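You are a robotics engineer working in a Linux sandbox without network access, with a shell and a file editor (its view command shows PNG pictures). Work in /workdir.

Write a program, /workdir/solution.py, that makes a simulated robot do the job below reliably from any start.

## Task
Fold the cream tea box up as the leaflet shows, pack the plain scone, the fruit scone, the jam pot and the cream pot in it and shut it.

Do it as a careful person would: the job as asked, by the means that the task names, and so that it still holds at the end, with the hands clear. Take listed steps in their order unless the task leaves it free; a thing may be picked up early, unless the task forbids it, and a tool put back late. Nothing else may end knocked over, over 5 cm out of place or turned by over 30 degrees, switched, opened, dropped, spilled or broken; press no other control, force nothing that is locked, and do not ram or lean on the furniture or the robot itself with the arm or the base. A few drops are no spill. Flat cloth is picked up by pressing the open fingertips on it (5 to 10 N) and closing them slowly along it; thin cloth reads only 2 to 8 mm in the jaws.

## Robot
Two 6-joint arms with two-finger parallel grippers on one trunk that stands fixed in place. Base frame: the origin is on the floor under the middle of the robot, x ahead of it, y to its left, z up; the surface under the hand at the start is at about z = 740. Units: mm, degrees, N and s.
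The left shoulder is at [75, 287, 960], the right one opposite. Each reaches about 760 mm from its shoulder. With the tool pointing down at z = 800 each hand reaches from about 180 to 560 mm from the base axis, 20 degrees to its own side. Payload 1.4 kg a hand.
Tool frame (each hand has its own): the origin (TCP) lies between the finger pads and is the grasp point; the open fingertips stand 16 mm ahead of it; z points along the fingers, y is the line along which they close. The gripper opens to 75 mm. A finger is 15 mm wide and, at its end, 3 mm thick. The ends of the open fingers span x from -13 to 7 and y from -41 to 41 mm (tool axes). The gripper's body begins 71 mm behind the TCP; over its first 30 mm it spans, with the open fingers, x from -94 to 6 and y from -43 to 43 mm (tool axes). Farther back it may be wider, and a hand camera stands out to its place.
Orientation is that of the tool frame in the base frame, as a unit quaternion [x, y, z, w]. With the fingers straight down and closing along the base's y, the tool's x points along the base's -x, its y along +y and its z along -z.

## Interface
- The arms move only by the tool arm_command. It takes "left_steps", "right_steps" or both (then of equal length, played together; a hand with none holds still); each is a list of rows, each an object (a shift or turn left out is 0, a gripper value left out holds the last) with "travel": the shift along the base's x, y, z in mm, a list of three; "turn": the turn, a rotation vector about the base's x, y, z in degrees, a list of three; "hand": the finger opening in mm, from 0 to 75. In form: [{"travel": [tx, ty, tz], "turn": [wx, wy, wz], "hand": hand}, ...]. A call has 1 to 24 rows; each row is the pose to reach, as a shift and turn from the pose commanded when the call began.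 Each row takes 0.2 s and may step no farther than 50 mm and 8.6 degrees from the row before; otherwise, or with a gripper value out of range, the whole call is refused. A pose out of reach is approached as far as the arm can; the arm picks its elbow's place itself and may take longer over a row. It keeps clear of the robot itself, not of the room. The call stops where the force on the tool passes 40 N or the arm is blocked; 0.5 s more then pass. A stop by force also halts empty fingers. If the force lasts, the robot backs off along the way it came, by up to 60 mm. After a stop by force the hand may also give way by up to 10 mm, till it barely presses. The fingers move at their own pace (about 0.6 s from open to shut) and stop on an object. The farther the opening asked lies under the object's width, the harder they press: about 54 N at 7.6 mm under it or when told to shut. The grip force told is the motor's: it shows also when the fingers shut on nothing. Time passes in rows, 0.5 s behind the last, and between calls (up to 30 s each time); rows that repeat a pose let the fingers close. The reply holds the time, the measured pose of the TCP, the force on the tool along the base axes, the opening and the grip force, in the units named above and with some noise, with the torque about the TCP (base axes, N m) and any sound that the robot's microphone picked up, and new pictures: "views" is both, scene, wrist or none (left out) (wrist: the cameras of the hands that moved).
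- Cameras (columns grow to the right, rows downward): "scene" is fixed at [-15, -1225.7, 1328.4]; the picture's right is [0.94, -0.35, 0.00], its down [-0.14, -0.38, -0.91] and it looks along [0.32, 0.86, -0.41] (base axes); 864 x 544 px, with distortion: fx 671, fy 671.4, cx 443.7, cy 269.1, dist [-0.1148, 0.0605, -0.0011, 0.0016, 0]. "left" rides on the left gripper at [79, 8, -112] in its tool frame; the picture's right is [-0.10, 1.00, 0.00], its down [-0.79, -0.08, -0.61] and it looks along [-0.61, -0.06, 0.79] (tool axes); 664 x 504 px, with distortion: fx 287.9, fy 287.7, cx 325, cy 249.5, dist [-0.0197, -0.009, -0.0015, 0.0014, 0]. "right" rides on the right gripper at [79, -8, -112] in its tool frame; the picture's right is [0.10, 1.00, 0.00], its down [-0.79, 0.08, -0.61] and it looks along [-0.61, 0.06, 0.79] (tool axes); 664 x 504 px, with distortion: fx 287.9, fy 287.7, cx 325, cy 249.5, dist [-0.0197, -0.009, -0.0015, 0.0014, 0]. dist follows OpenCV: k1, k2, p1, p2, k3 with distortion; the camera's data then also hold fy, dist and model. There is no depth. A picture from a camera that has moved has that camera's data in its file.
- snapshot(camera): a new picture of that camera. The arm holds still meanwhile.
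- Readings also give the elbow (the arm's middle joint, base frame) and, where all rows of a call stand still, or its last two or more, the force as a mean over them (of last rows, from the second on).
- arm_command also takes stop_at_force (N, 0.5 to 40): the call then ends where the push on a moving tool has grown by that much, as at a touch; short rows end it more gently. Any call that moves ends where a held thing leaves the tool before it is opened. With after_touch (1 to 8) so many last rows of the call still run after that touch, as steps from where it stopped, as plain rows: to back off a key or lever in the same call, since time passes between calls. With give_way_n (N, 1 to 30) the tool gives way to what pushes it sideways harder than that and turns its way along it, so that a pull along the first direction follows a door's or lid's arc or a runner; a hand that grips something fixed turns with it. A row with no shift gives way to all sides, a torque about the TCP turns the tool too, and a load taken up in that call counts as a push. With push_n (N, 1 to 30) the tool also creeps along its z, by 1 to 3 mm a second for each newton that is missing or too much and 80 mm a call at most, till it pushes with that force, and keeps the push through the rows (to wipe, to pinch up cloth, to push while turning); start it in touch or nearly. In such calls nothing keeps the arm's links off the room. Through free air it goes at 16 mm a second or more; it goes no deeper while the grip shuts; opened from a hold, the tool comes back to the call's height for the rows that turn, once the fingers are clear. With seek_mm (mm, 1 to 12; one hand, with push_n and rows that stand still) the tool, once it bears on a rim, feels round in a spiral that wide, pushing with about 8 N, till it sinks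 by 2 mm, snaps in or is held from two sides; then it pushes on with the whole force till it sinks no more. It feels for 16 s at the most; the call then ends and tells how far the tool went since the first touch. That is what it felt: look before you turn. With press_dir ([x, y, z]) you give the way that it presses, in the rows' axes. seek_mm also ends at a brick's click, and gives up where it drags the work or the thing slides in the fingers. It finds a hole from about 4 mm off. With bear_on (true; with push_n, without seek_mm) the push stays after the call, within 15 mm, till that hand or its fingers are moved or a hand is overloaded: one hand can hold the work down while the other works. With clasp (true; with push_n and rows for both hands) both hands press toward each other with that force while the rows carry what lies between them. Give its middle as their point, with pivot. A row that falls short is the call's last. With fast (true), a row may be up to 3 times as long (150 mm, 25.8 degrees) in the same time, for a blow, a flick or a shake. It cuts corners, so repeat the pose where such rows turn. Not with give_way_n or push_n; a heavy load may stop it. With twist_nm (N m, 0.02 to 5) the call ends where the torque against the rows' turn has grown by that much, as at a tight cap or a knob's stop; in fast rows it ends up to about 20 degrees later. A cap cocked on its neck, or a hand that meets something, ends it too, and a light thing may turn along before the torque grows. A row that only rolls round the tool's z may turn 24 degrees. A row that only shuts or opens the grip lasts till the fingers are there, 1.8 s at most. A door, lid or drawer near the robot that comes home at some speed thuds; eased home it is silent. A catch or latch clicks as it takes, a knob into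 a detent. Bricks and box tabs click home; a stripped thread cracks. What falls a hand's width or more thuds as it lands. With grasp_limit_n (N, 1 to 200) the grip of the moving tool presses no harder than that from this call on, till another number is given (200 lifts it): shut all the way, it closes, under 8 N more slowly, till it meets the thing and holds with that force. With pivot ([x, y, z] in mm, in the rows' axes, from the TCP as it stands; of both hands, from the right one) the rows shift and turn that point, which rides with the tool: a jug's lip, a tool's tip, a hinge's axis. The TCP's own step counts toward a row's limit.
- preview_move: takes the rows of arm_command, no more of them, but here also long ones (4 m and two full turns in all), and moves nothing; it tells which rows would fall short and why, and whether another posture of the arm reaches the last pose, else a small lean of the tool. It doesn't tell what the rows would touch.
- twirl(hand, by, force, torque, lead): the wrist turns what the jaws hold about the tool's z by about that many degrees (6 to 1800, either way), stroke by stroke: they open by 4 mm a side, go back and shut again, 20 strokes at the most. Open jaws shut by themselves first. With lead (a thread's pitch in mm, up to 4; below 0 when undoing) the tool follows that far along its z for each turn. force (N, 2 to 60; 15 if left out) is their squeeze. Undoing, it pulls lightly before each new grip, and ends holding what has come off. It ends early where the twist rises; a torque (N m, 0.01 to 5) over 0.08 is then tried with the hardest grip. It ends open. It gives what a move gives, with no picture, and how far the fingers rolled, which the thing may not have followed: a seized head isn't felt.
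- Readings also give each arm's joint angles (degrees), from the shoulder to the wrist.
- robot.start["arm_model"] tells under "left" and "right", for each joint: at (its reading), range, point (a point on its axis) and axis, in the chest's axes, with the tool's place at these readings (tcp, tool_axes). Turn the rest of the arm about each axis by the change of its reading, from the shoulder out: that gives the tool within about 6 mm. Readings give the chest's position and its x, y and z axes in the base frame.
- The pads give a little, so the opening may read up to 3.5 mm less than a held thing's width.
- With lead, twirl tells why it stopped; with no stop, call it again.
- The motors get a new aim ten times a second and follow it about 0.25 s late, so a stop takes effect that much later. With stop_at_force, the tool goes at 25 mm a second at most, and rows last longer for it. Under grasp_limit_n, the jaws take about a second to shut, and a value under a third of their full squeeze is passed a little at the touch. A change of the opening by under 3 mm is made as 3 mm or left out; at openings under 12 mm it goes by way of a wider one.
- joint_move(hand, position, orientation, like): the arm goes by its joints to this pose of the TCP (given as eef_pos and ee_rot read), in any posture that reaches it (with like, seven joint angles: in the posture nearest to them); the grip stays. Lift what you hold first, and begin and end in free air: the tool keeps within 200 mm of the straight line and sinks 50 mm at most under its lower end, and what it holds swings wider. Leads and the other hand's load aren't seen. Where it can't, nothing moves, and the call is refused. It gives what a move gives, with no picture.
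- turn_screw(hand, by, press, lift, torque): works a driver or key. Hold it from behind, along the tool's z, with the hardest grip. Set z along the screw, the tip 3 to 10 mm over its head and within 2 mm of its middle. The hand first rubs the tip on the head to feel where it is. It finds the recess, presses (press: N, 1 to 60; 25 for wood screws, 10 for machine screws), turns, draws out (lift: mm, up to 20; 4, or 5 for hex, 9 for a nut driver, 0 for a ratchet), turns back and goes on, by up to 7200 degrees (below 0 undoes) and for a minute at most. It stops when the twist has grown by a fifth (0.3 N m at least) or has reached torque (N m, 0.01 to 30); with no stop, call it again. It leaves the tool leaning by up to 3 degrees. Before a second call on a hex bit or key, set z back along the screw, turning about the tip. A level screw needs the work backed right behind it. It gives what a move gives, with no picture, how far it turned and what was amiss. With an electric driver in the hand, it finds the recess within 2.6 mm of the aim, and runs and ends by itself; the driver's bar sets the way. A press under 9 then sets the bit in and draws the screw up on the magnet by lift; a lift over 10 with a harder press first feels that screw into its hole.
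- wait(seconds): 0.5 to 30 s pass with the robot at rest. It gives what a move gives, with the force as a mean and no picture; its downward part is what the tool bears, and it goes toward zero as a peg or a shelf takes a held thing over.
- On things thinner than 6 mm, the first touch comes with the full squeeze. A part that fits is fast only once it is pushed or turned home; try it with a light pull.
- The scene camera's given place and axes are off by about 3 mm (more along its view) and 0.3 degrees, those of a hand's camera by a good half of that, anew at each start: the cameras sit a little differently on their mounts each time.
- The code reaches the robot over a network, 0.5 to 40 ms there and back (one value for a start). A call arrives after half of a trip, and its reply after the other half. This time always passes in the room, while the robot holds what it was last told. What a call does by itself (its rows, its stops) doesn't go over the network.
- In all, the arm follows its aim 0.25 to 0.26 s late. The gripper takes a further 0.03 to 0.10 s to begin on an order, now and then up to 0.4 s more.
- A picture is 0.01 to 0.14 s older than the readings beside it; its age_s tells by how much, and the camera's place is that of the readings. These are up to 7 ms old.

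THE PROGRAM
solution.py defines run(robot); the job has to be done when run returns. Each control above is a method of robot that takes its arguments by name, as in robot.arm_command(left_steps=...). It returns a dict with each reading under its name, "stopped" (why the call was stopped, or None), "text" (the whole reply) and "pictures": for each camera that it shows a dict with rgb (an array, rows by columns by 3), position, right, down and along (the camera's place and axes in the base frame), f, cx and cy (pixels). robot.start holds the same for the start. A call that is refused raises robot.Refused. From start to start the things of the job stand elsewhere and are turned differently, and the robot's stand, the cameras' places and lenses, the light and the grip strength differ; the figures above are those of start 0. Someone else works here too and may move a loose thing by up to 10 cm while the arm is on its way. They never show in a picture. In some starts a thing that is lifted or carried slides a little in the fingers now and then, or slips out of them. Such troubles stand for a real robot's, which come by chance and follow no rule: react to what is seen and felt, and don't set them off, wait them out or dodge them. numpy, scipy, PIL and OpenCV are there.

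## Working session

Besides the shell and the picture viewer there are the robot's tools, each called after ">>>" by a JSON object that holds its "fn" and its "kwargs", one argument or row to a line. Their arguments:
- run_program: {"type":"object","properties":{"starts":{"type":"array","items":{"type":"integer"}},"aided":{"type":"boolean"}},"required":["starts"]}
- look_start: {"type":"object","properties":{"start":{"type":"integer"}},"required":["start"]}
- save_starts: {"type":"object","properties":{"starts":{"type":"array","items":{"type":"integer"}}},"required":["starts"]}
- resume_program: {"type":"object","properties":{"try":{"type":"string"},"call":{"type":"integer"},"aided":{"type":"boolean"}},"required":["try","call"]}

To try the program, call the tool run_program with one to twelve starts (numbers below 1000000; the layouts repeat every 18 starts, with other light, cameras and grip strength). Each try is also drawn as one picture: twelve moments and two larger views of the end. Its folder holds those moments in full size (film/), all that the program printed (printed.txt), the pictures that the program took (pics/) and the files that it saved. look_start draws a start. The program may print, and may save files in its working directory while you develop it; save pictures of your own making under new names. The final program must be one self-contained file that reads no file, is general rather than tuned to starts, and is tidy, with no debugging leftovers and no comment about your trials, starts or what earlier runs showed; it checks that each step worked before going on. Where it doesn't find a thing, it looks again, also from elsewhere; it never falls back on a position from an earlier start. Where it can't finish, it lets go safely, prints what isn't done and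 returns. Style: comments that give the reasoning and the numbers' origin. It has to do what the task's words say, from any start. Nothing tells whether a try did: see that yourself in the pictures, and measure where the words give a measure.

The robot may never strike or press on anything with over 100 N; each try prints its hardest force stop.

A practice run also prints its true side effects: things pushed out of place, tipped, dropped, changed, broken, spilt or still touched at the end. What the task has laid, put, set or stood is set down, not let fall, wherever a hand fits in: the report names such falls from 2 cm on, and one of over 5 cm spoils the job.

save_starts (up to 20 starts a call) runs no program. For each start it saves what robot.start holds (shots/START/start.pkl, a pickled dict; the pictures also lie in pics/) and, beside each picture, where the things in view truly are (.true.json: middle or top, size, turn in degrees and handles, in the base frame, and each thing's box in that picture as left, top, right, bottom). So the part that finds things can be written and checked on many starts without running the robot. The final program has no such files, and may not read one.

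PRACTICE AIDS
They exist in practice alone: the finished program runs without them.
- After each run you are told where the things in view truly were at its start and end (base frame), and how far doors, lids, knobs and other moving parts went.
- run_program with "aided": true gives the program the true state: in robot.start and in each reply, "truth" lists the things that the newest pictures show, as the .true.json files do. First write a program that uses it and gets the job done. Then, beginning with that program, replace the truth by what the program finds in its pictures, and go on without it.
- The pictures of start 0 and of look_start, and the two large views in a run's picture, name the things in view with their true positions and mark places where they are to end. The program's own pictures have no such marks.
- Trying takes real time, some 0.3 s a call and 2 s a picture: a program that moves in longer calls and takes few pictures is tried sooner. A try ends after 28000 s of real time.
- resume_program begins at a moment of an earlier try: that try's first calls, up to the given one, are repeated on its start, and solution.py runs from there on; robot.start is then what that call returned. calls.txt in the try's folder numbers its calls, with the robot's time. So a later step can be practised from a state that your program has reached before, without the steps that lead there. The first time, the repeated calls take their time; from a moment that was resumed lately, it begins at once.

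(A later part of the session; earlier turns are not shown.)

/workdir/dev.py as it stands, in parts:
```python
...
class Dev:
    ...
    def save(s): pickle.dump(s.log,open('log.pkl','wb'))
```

View /workdir/runs/002_start0/film.png

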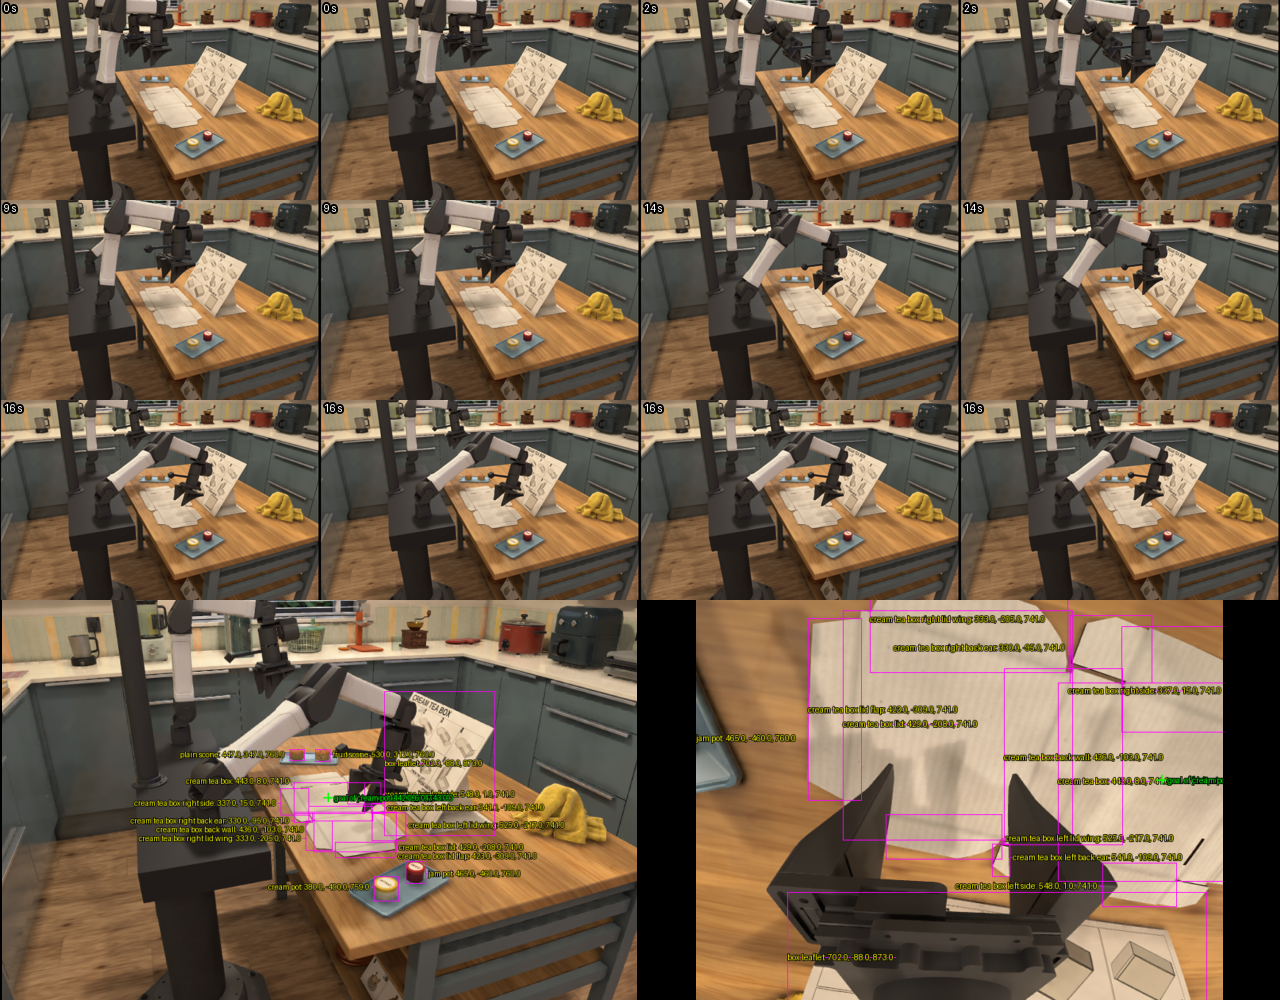

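```bash
cd /workdir; python3 -c "
from PIL import Image
im=Image.new('RGB',(664*2,504*2))
for i,n in enumerate(['001_left','002_left','003_left','004_left']):
    im.paste(Image.open(f'runs/002_start0/pics/{n}.png').rotate(180),((i%2)*664,(i//2)*504))
im.save('/tmp/a.png')
im=Image.new('RGB',(664*2,504*2))
for i,n in enumerate(['005_left','007_left','008_left','009_right']):
    im.paste(Image.open(f'runs/002_start0/pics/{n}.png'),((i%2)*664,(i//2)*504))
im.save('/tmp/b.png')
"
```

```text
(no output)
```

View /tmp/a.png

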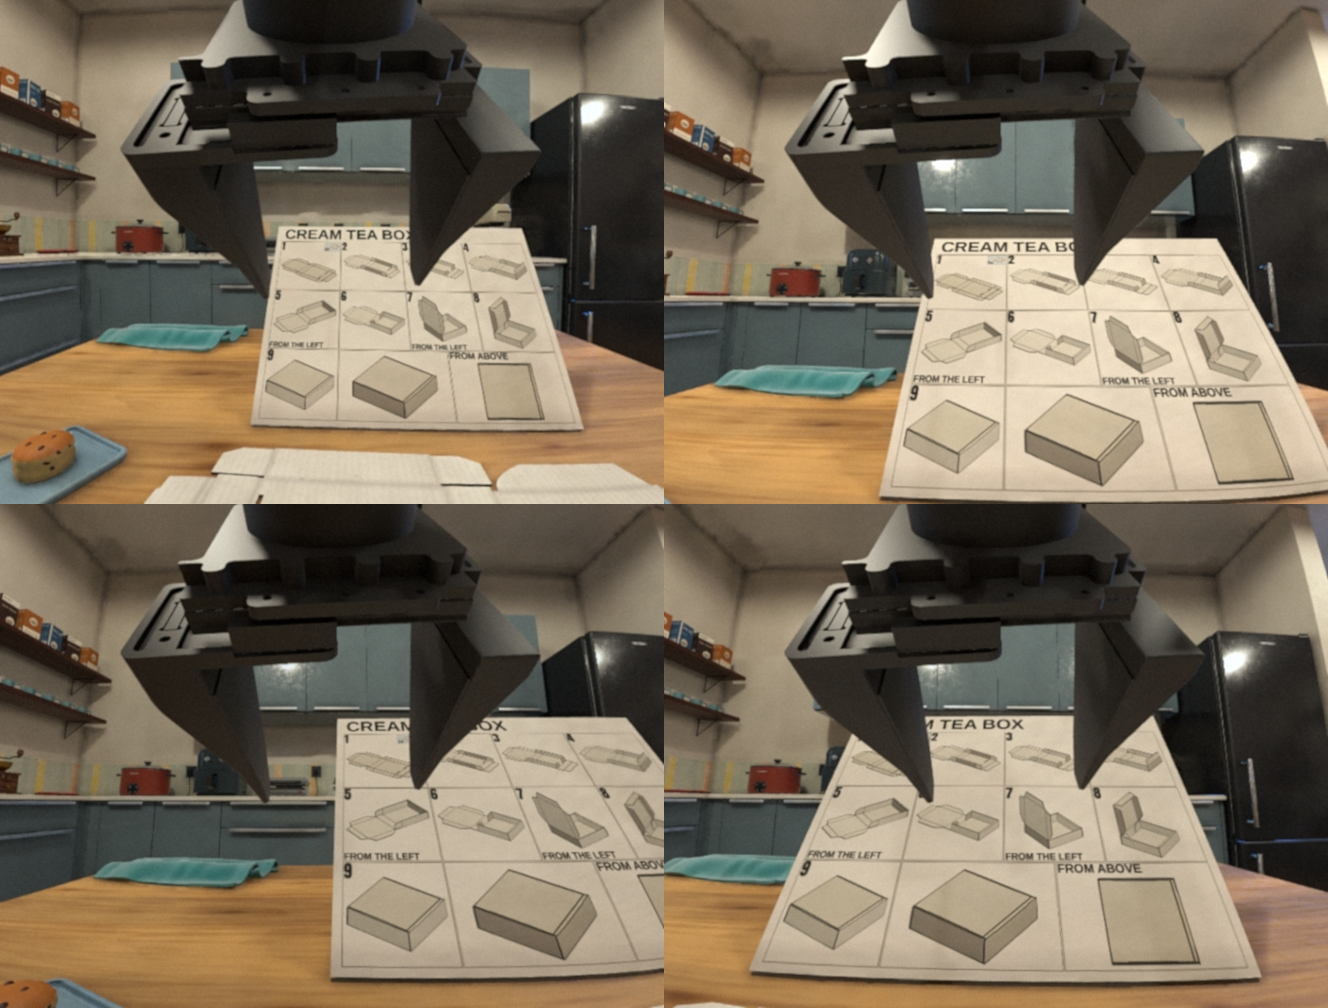

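View /tmp/b.png

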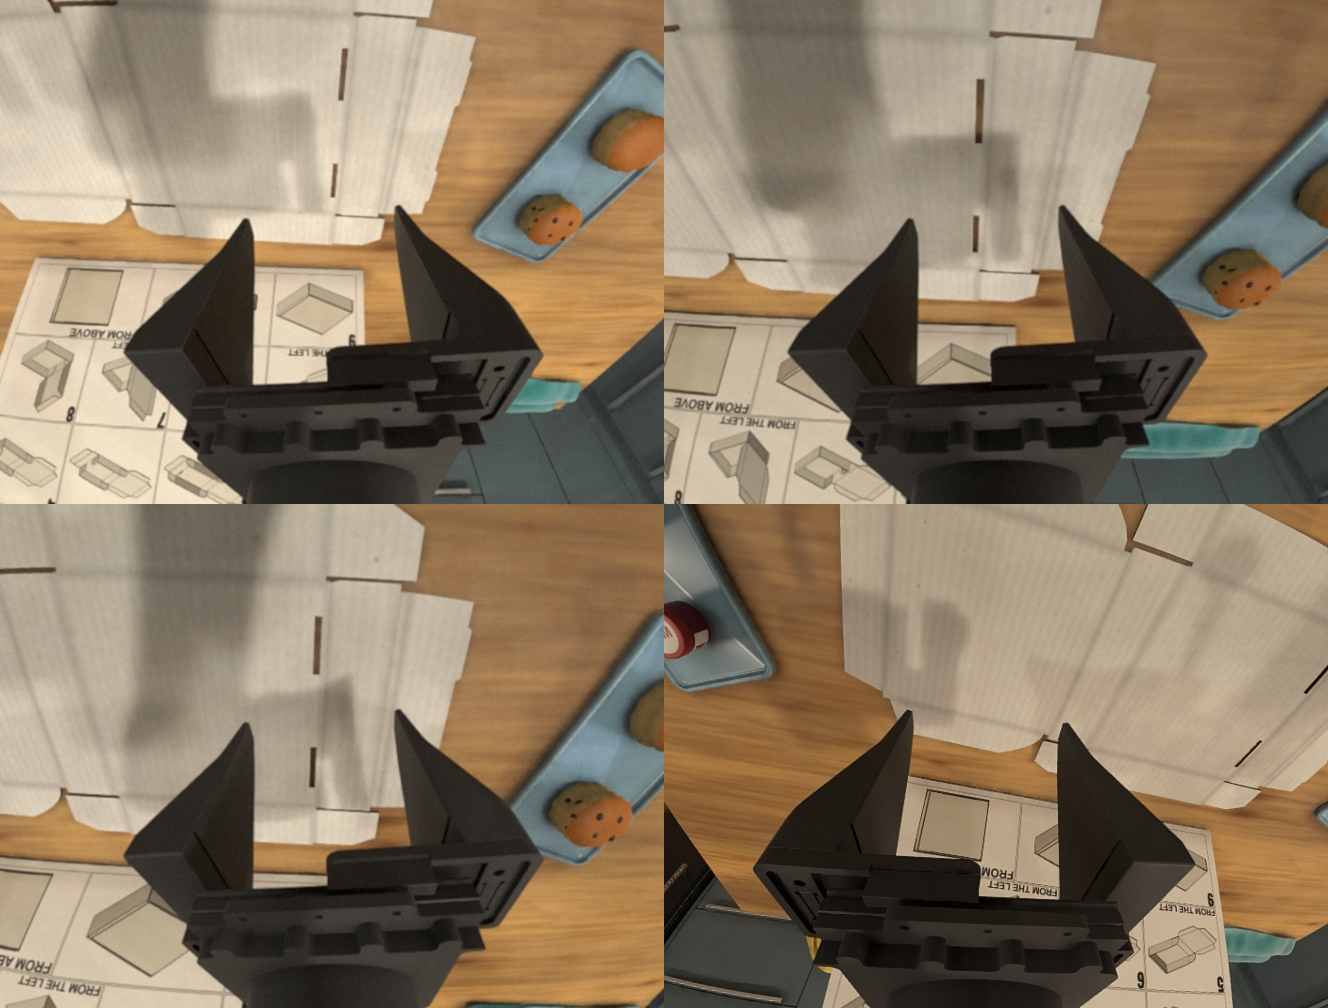

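```bash
cd /workdir; python3 -c "
from PIL import Image
Image.open('runs/002_start0/pics/002_left.png').rotate(180).crop((210,225,664,504)).resize((1816,1116),Image.LANCZOS).save('/tmp/a.png')
"
```

```text
(no output)
```

View /tmp/a.png

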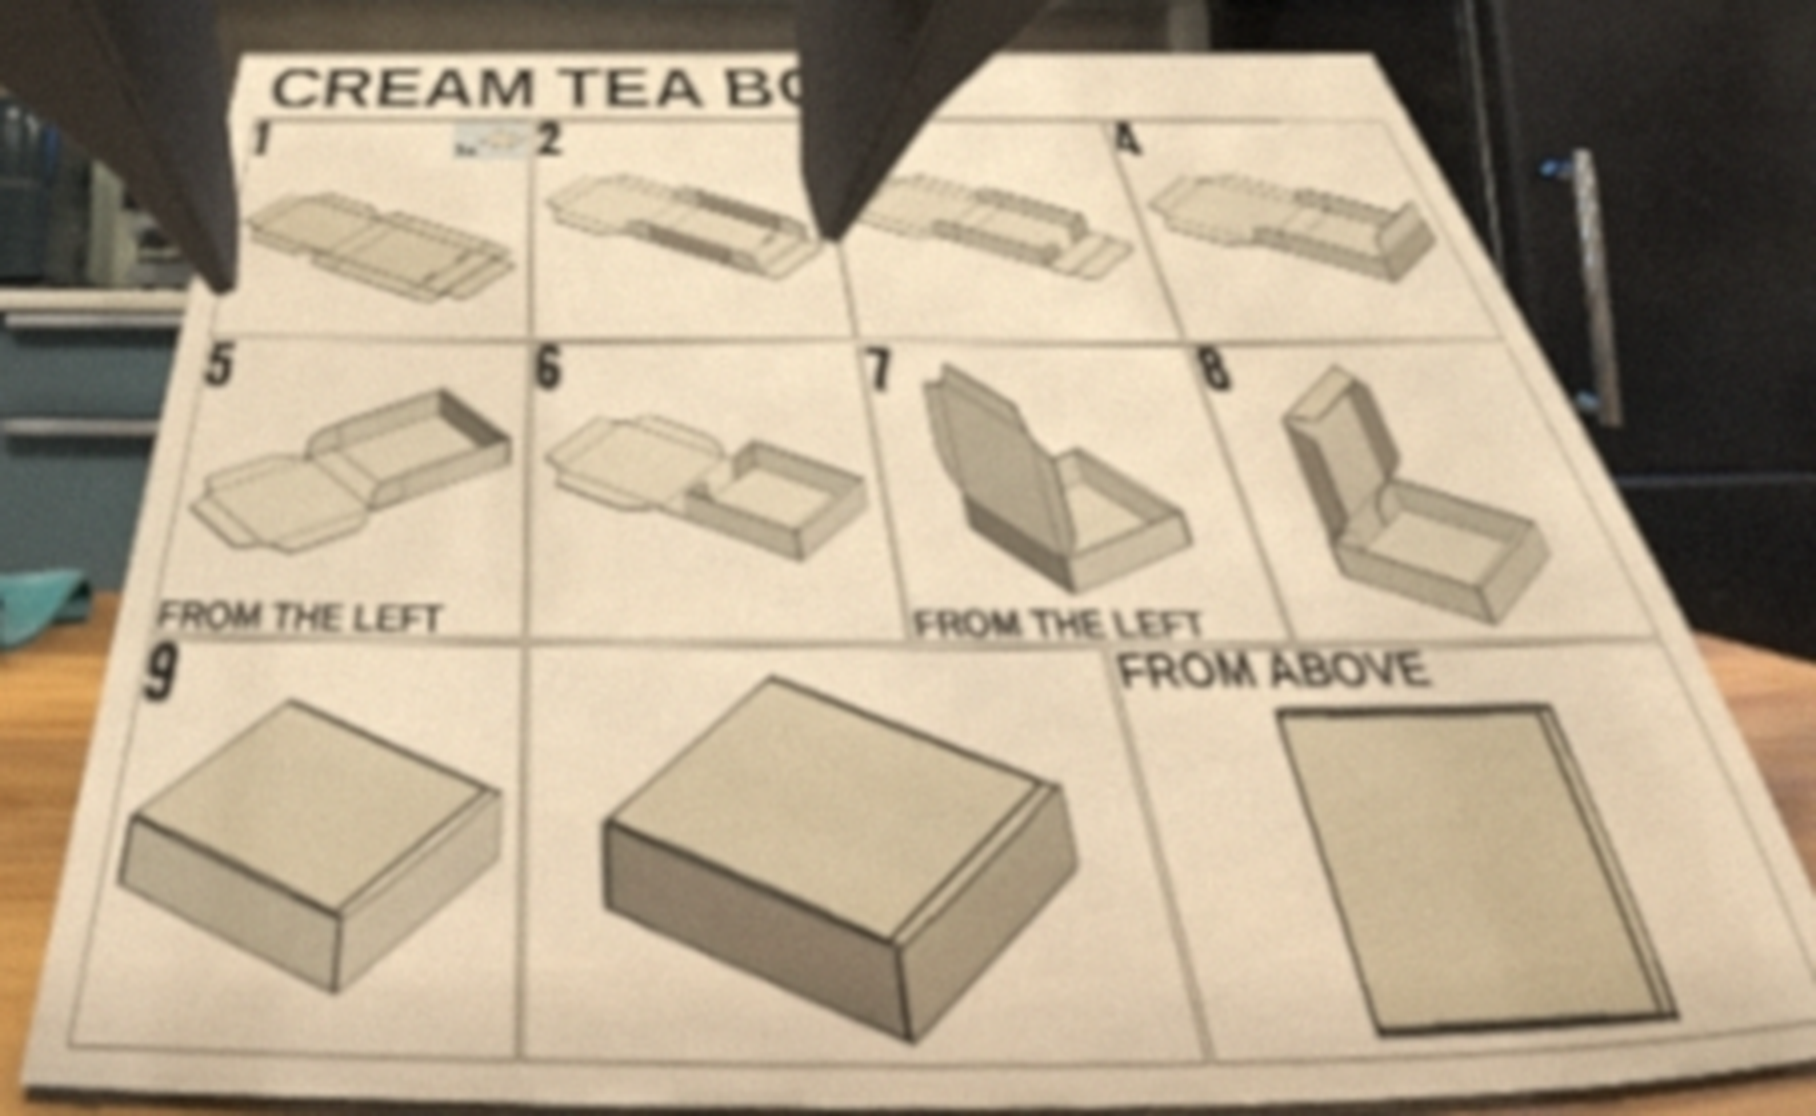

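```bash
cd /workdir; cat > vis.py <<'E'
import numpy as np, cv2, json
from PIL import Image
from scipy.spatial.transform import Rotation as Rot
def load(path):
    c=json.load(open(path+'.json')); c={k:(np.array(v) if isinstance(v,list) else v) for k,v in c.items()}
    c['rgb']=np.array(Image.open(path+'.png').convert('RGB')); return c
def camR(c):
    M=np.array([c['right'],c['down'],c['along']]).T
    u,_,v=np.linalg.svd(M); return u@v
def projc(c,Q):
    x=Q[...,0]/Q[...,2]; y=Q[...,1]/Q[...,2]; k1,k2,p1,p2,k3=c['dist']; r2=x*x+y*y
    f=1+k1*r2+k2*r2*r2+k3*r2**3
    xd=x*f+2*p1*x*y+p2*(r2+2*x*x); yd=y*f+p1*(r2+2*y*y)+2*p2*x*y
    return np.stack([c['f']*xd+c['cx'],c['fy']*yd+c['cy']],-1)
def proj(c,P,R=None,t=None):
    R=camR(c) if R is None else R; t=c['position'] if t is None else t
    return projc(c,(np.asarray(P,float)-t)@R)
def rect(c,centre,yaw,xr=(-140,140),yr=(-350,200),res=3,z=742.7,R=None,t=None):
    X,Y=np.meshgrid(np.arange(xr[1],xr[0],-1/res),np.arange(yr[1],yr[0],-1/res),indexing='ij')
    a=np.radians(yaw)
    P=np.stack([centre[0]+X*np.cos(a)-Y*np.sin(a),centre[1]+X*np.sin(a)+Y*np.cos(a),z+0*X],-1)
    uv=proj(c,P,R,t).astype(np.float32)
    return cv2.remap(c['rgb'],uv[...,0],uv[...,1],cv2.INTER_CUBIC)
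E
python3 -c "
from vis import *
a=rect(load('shots/8/pics/000_scene'),(409,-40),-3.6)
b=rect(load('shots/5/pics/000_scene'),(485,-126),3.6)
Image.fromarray(np.vstack([a,b])).save('/tmp/a.png')
"
```

```text
(no output)
```

View /tmp/a.png

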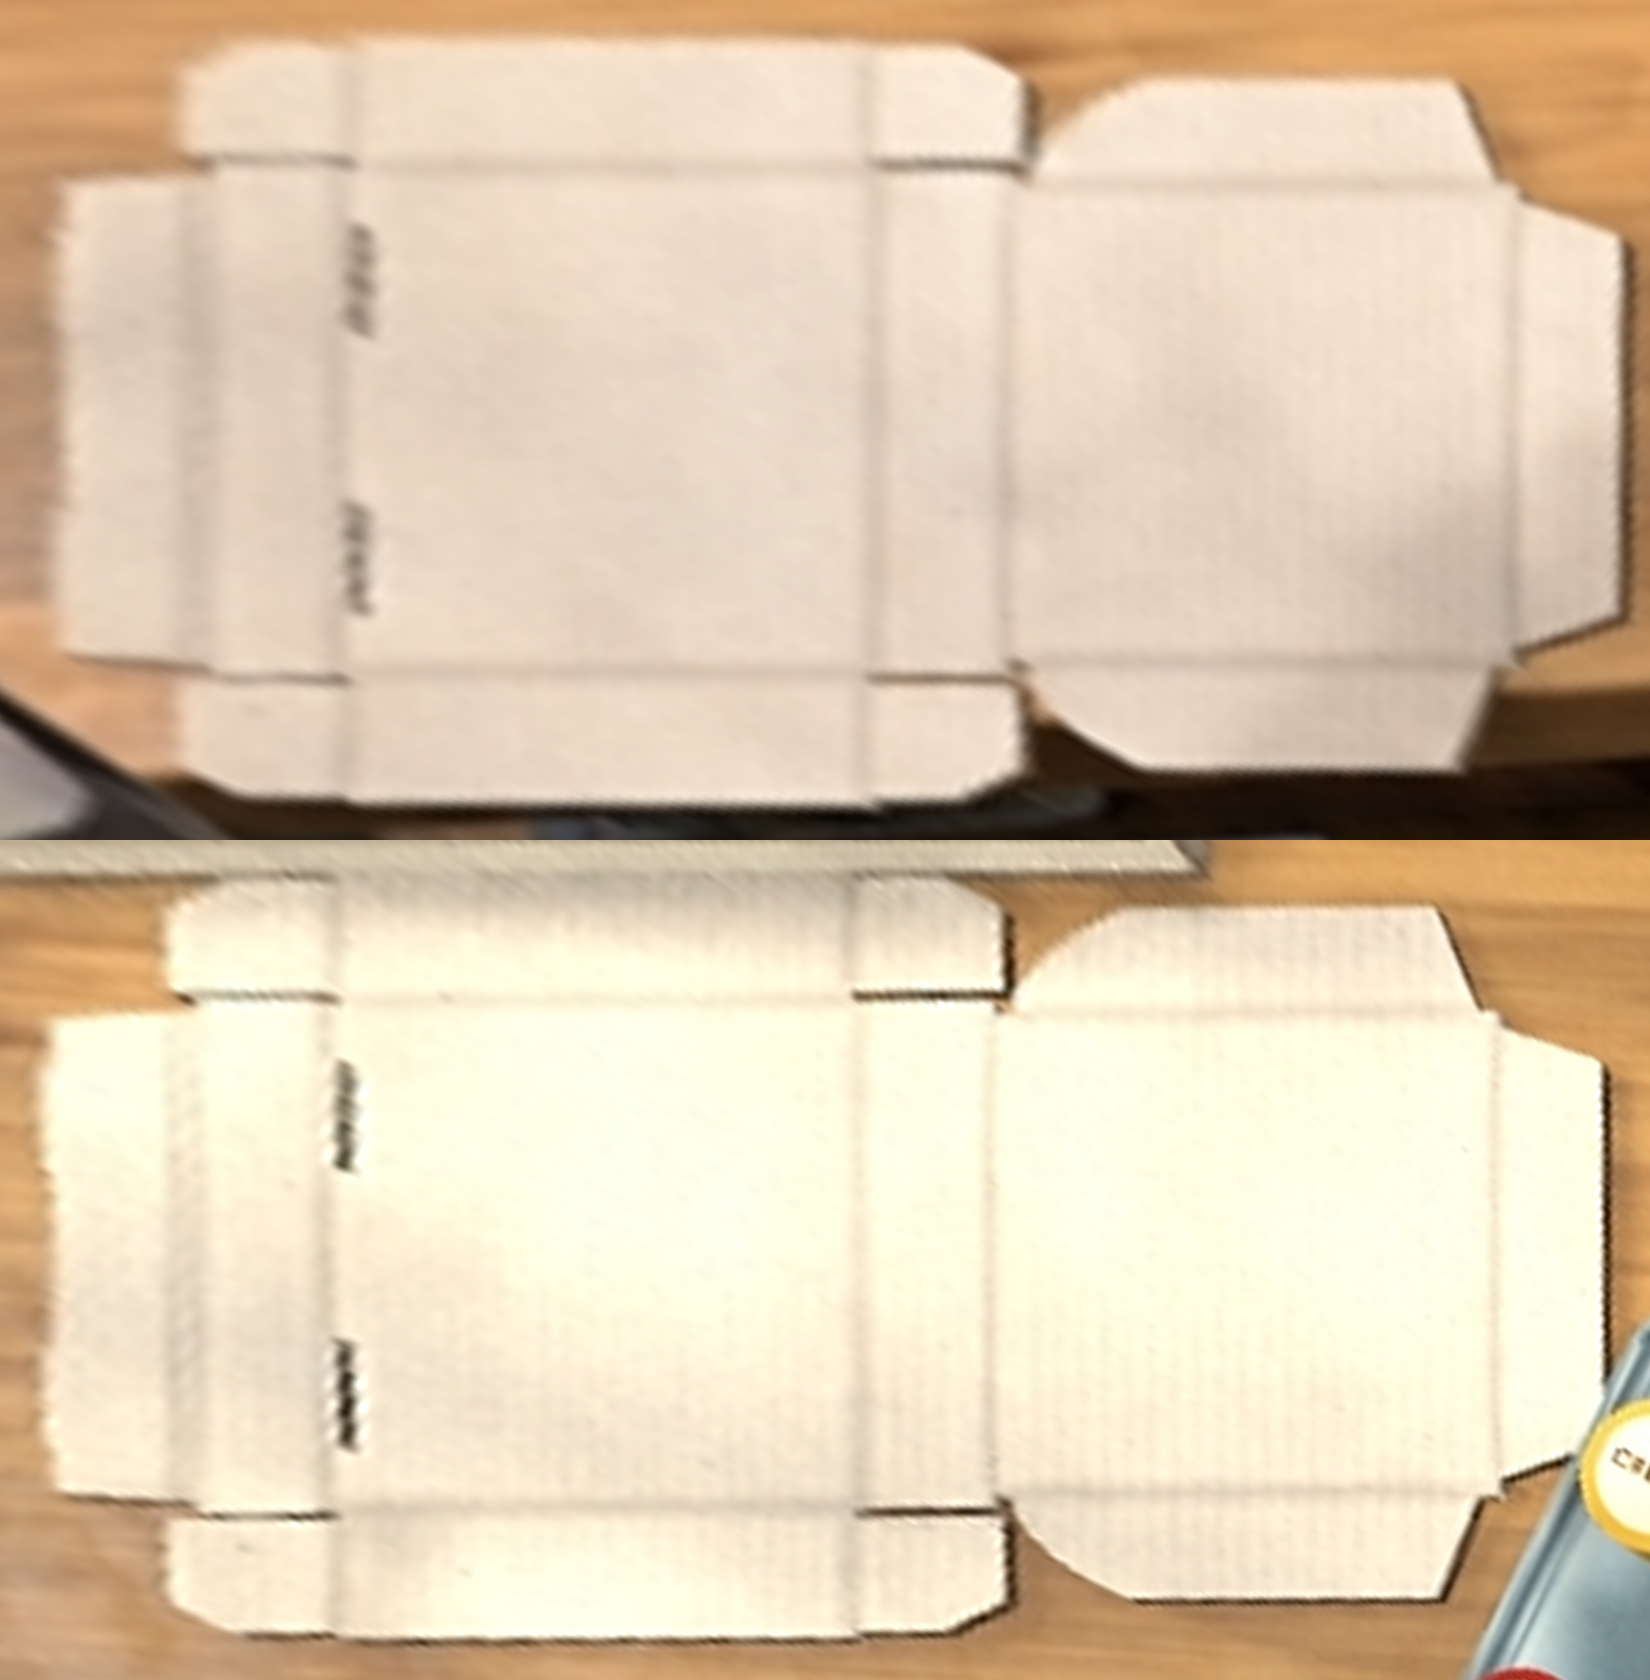

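```bash
cd /workdir; python3 -c "
from vis import *
for k in range(2):
  ims=[]
  for s in range(k*9,k*9+9):
    a=rect(load(f'shots/{s}/pics/000_scene'),(0,0),0,xr=(100,850),yr=(-650,650),res=0.45,z=740).copy()
    for x in range(100,851,100): cv2.line(a,(0,int((850-x)*.45)),(2000,int((850-x)*.45)),(0,0,255),1); cv2.putText(a,str(x),(2,int((850-x)*.45)-2),0,0.35,(0,255,0))
    for y in range(-600,601,200): cv2.line(a,(int((650-y)*.45),0),(int((650-y)*.45),999),(0,0,255),1)
    cv2.putText(a,str(s),(40,25),0,0.8,(255,0,0),2)
    ims.append(a)
  Image.fromarray(np.vstack([np.hstack(ims[i*3:i*3+3]) for i in range(3)])).save(f'/tmp/sheet{k}.png')
"
```

```text
(no output)
```

View /tmp/sheet0.png

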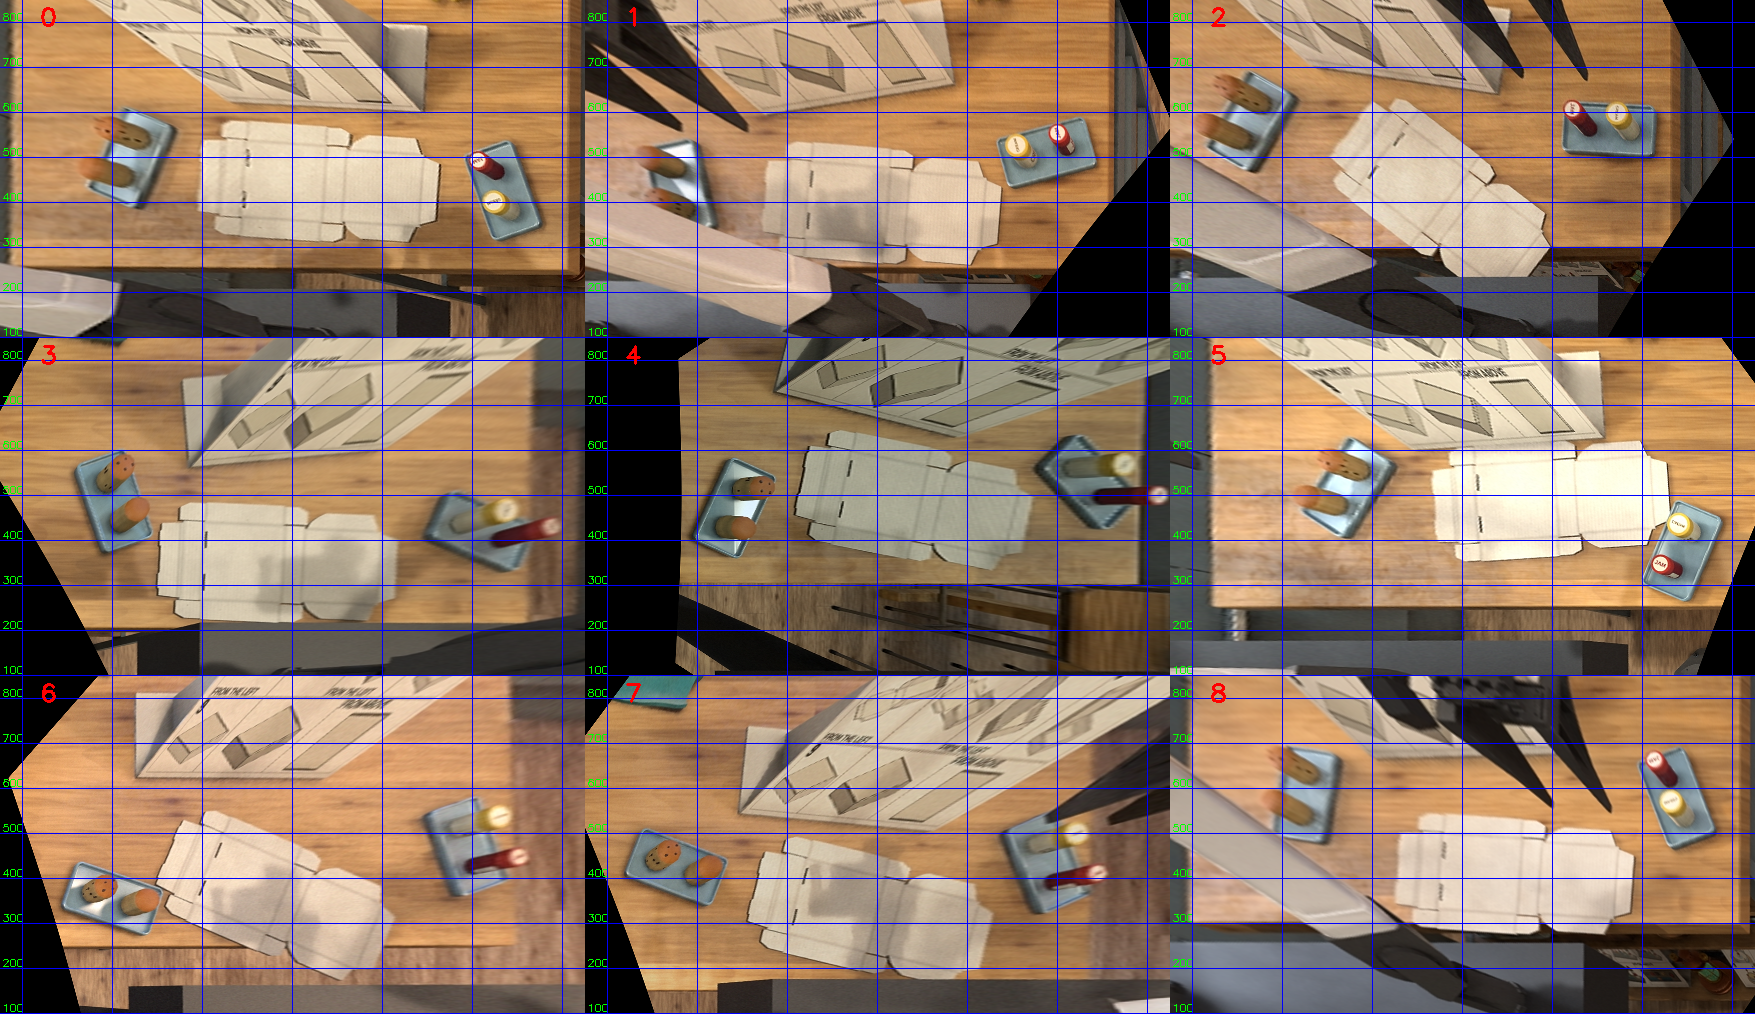

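View /tmp/sheet1.png

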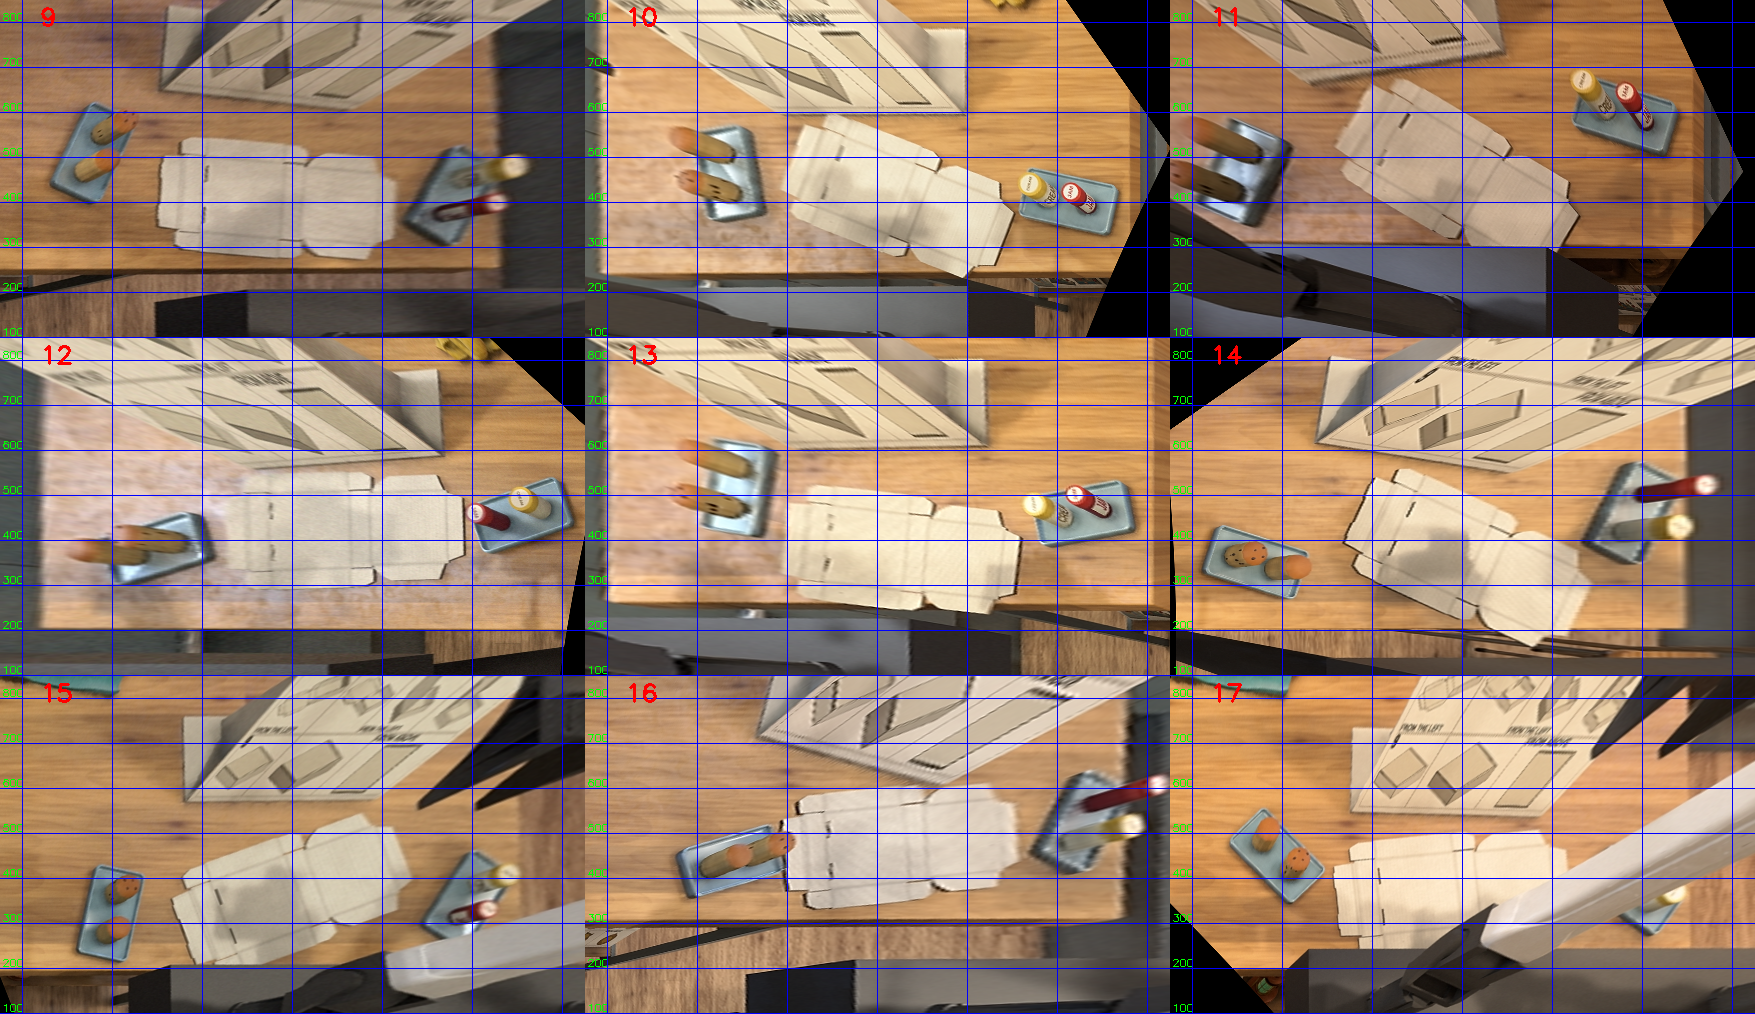

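```bash
cd /workdir; cat >> vis.py <<'E'

from scipy.optimize import least_squares
HALF=[(0,181),(28,181),(28,183.5),(62,183.5),(62,181),(78,181),(81.5,138.7),(81.5,132),(84,132),(84,89),(86,86),(86,139.6),(116,139.6),(125,122),(125,85.6),(127,85.6),(127,-85.6),(125,-85.6),(125,-117),(116,-134.6),(86,-134.6),(86,-86),(84,-89),(84,-132.2),(79.5,-132.2),(79.5,-136),(92,-143),(104,-158),(113,-177),(113,-282),(79.5,-295),(79.5,-300.2),(75,-300.2),(63,-334.3),(0,-334.3)]
def outline(half=None):
    half=HALF if half is None else half
    return np.array(half[1:-1]+[(-x,y) for x,y in half[-2:0:-1]],float)
def toworld(P,centre,yaw,z=742.7):
    a=np.radians(yaw); P=np.asarray(P,float)
    return np.stack([centre[0]+P[...,0]*np.cos(a)-P[...,1]*np.sin(a),centre[1]+P[...,0]*np.sin(a)+P[...,1]*np.cos(a),z+0*P[...,0]],-1)
def cardness(rgb):
    f=cv2.GaussianBlur(rgb.astype(np.float32),(0,0),0.7)
    return np.log(f[...,2]+8), (f[...,2]+3)/(f[...,0]+3), f
def samples(poly,step=4):
    P=[];N=[]
    for a,b in zip(poly,np.roll(poly,-1,0)):
        L=np.linalg.norm(b-a)
        if L<8: continue
        d=(b-a)/L; n=np.array([-d[1],d[0]])
        m=(a+b)/2
        if 83.5<=abs(m[0])<=86.5 and abs(d[0])<0.1: continue
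        for s in np.arange(2.5,L-2,step): P.append(a+s*d); N.append(n)
    return np.array(P),np.array(N)
def fitcam(c,centre,yaw,R=None,t=None,ranges=(40,25,15,8,5,3,3),half=None):
    R=camR(c) if R is None else R; t=np.array(c['position'] if t is None else t,float)
    R0=R.copy();t0=t.copy()
    P,N=samples(outline(half)); W=toworld(P,centre,yaw); W2=toworld(P+N,centre,yaw); D=toworld(P+np.c_[N[:,1],-N[:,0]],centre,yaw)
    lb,ratio,f=cardness(c['rgb']); H,Wd=lb.shape
    dark=cv2.dilate((f.max(2)<70).astype(np.uint8),np.ones((3,3)))
    dark=cv2.dilate(cv2.morphologyEx(dark,cv2.MORPH_OPEN,np.ones((9,9))),np.ones((7,7)))
    for rg in ranges:
        Q=(W-t)@R; uv=proj(c,W,R,t); tn=proj(c,D,R,t)-uv; n=np.c_[-tn[:,1],tn[:,0]]; n/=np.linalg.norm(n,axis=1)[:,None]
        n*=np.sign(((proj(c,W2,R,t)-uv)*n).sum(1))[:,None]
        ok=(Q[:,2]>20)&(np.abs(Q[:,:2]/Q[:,2:]).max(1)<1.4)&(uv[:,0]>3)&(uv[:,0]<Wd-4)&(uv[:,1]>3)&(uv[:,1]<H-4)
        s=np.arange(-rg-1,rg+1.1,0.5); S=(uv[:,None]+s[None,:,None]*n[:,None]).astype(np.float32)
        S[~ok]=0
        g=lambda im: cv2.remap(im.astype(np.float32),S[...,0],S[...,1],cv2.INTER_LINEAR,borderMode=cv2.BORDER_REPLICATE)
        b=g(f[...,2]); dk=g(dark); rt=g(ratio)
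        G=(b[:,:-4]-b[:,4:])/(b[:,:-4]+20)*(dk[:,2:-2]<0.1)*(rt[:,:-4]>0.6)
        G2=(b[:,:-4]-b[:,4:])*(G>0.1)
        k=G2.argmax(1); i=np.arange(len(k)); ok&=(G[i,k]>0.12)&(k>0)&(k<G.shape[1]-1)
        kk=np.clip(k,1,G.shape[1]-2); a0,a1,a2=G2[i,kk-1],G2[i,kk],G2[i,kk+1]
        off=s[2:-2][kk]+0.5*np.clip(0.5*(a0-a2)/(a0-2*a1+a2-1e-6),-1,1)
        tgt=uv+off[:,None]*n
        def res(x):
            RR=Rot.from_rotvec(x[:3]/300).as_matrix()@R
            e=((proj(c,W[ok],RR,t+x[3:])-tgt[ok])*n[ok]).sum(1)
            pr=np.r_[np.degrees(Rot.from_matrix(RR@R0.T).as_rotvec())/5,(t+x[3:]-t0)/12]*min(rg/6,3)*0.5
            return np.r_[e,pr]
        o=least_squares(res,np.zeros(6),loss='cauchy',f_scale=max(rg/6,0.5))
        R=Rot.from_rotvec(o.x[:3]/300).as_matrix()@R; t=t+o.x[3:]
    e=o.fun[:-6]
    return R,t,(np.abs(e)<1).sum(),len(e),np.median(np.abs(e))
E
cat > /tmp/t.py <<'E'
import sys; sys.path.insert(0,'/workdir')
from vis import *
ims=[]
for n in ['000_right','000_left','005_left','007_left','008_left','009_right','010_right']:
    c=load('/workdir/runs/002_start0/pics/'+n)
    R,t,a,b,m=fitcam(c,(443,8),-3.6)
    print(n,np.round(np.degrees(Rot.from_matrix(R@camR(c).T).as_rotvec()),2),np.round(t-c['position'],1),a,b,m)
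    if n in('000_right','008_left','010_right','005_left'):
        im=rect(c,(443,8),-3.6,R=R,t=t,res=3).copy()
        o=outline(); pts=np.c_[(200-o[:,1])*3,(140-o[:,0])*3]
        cv2.polylines(im,[(pts*16).astype(np.int32)],True,(255,0,0),1,cv2.LINE_AA,4)
        ims.append(im)
Image.fromarray(np.vstack(ims[:2])).save('/tmp/a.png');Image.fromarray(np.vstack(ims[2:])).save('/tmp/b.png')
E
python3 /tmp/t.py
```

```text
000_right [-1.29  0.21  5.47] [  5.4 -10.6  -3.9] 273 296 0.2421284431976206
000_left [-0.62 -0.75  4.99] [ -4.7 -10.1   0.6] 281 304 0.20883510578109993
005_left [-1.27 -3.04  4.43] [-13.6  -0.   -9.5] 155 160 0.2250656922892923
007_left [-1.13 -2.65  4.26] [-9.6 -1.9 -9.2] 112 115 0.17173560044710642
008_left [ 0.19 -2.68  4.46] [-9.3 -4.  -7.3] 101 104 0.20586465543646817
009_right [-1.26  1.49  4.94] [ 7.5 -5.8 -1. ] 156 176 0.22346036501621486
010_right [0.03 1.41 5.22] [ 7.7 -4.4 -1.9] 148 172 0.2680675354699936
```

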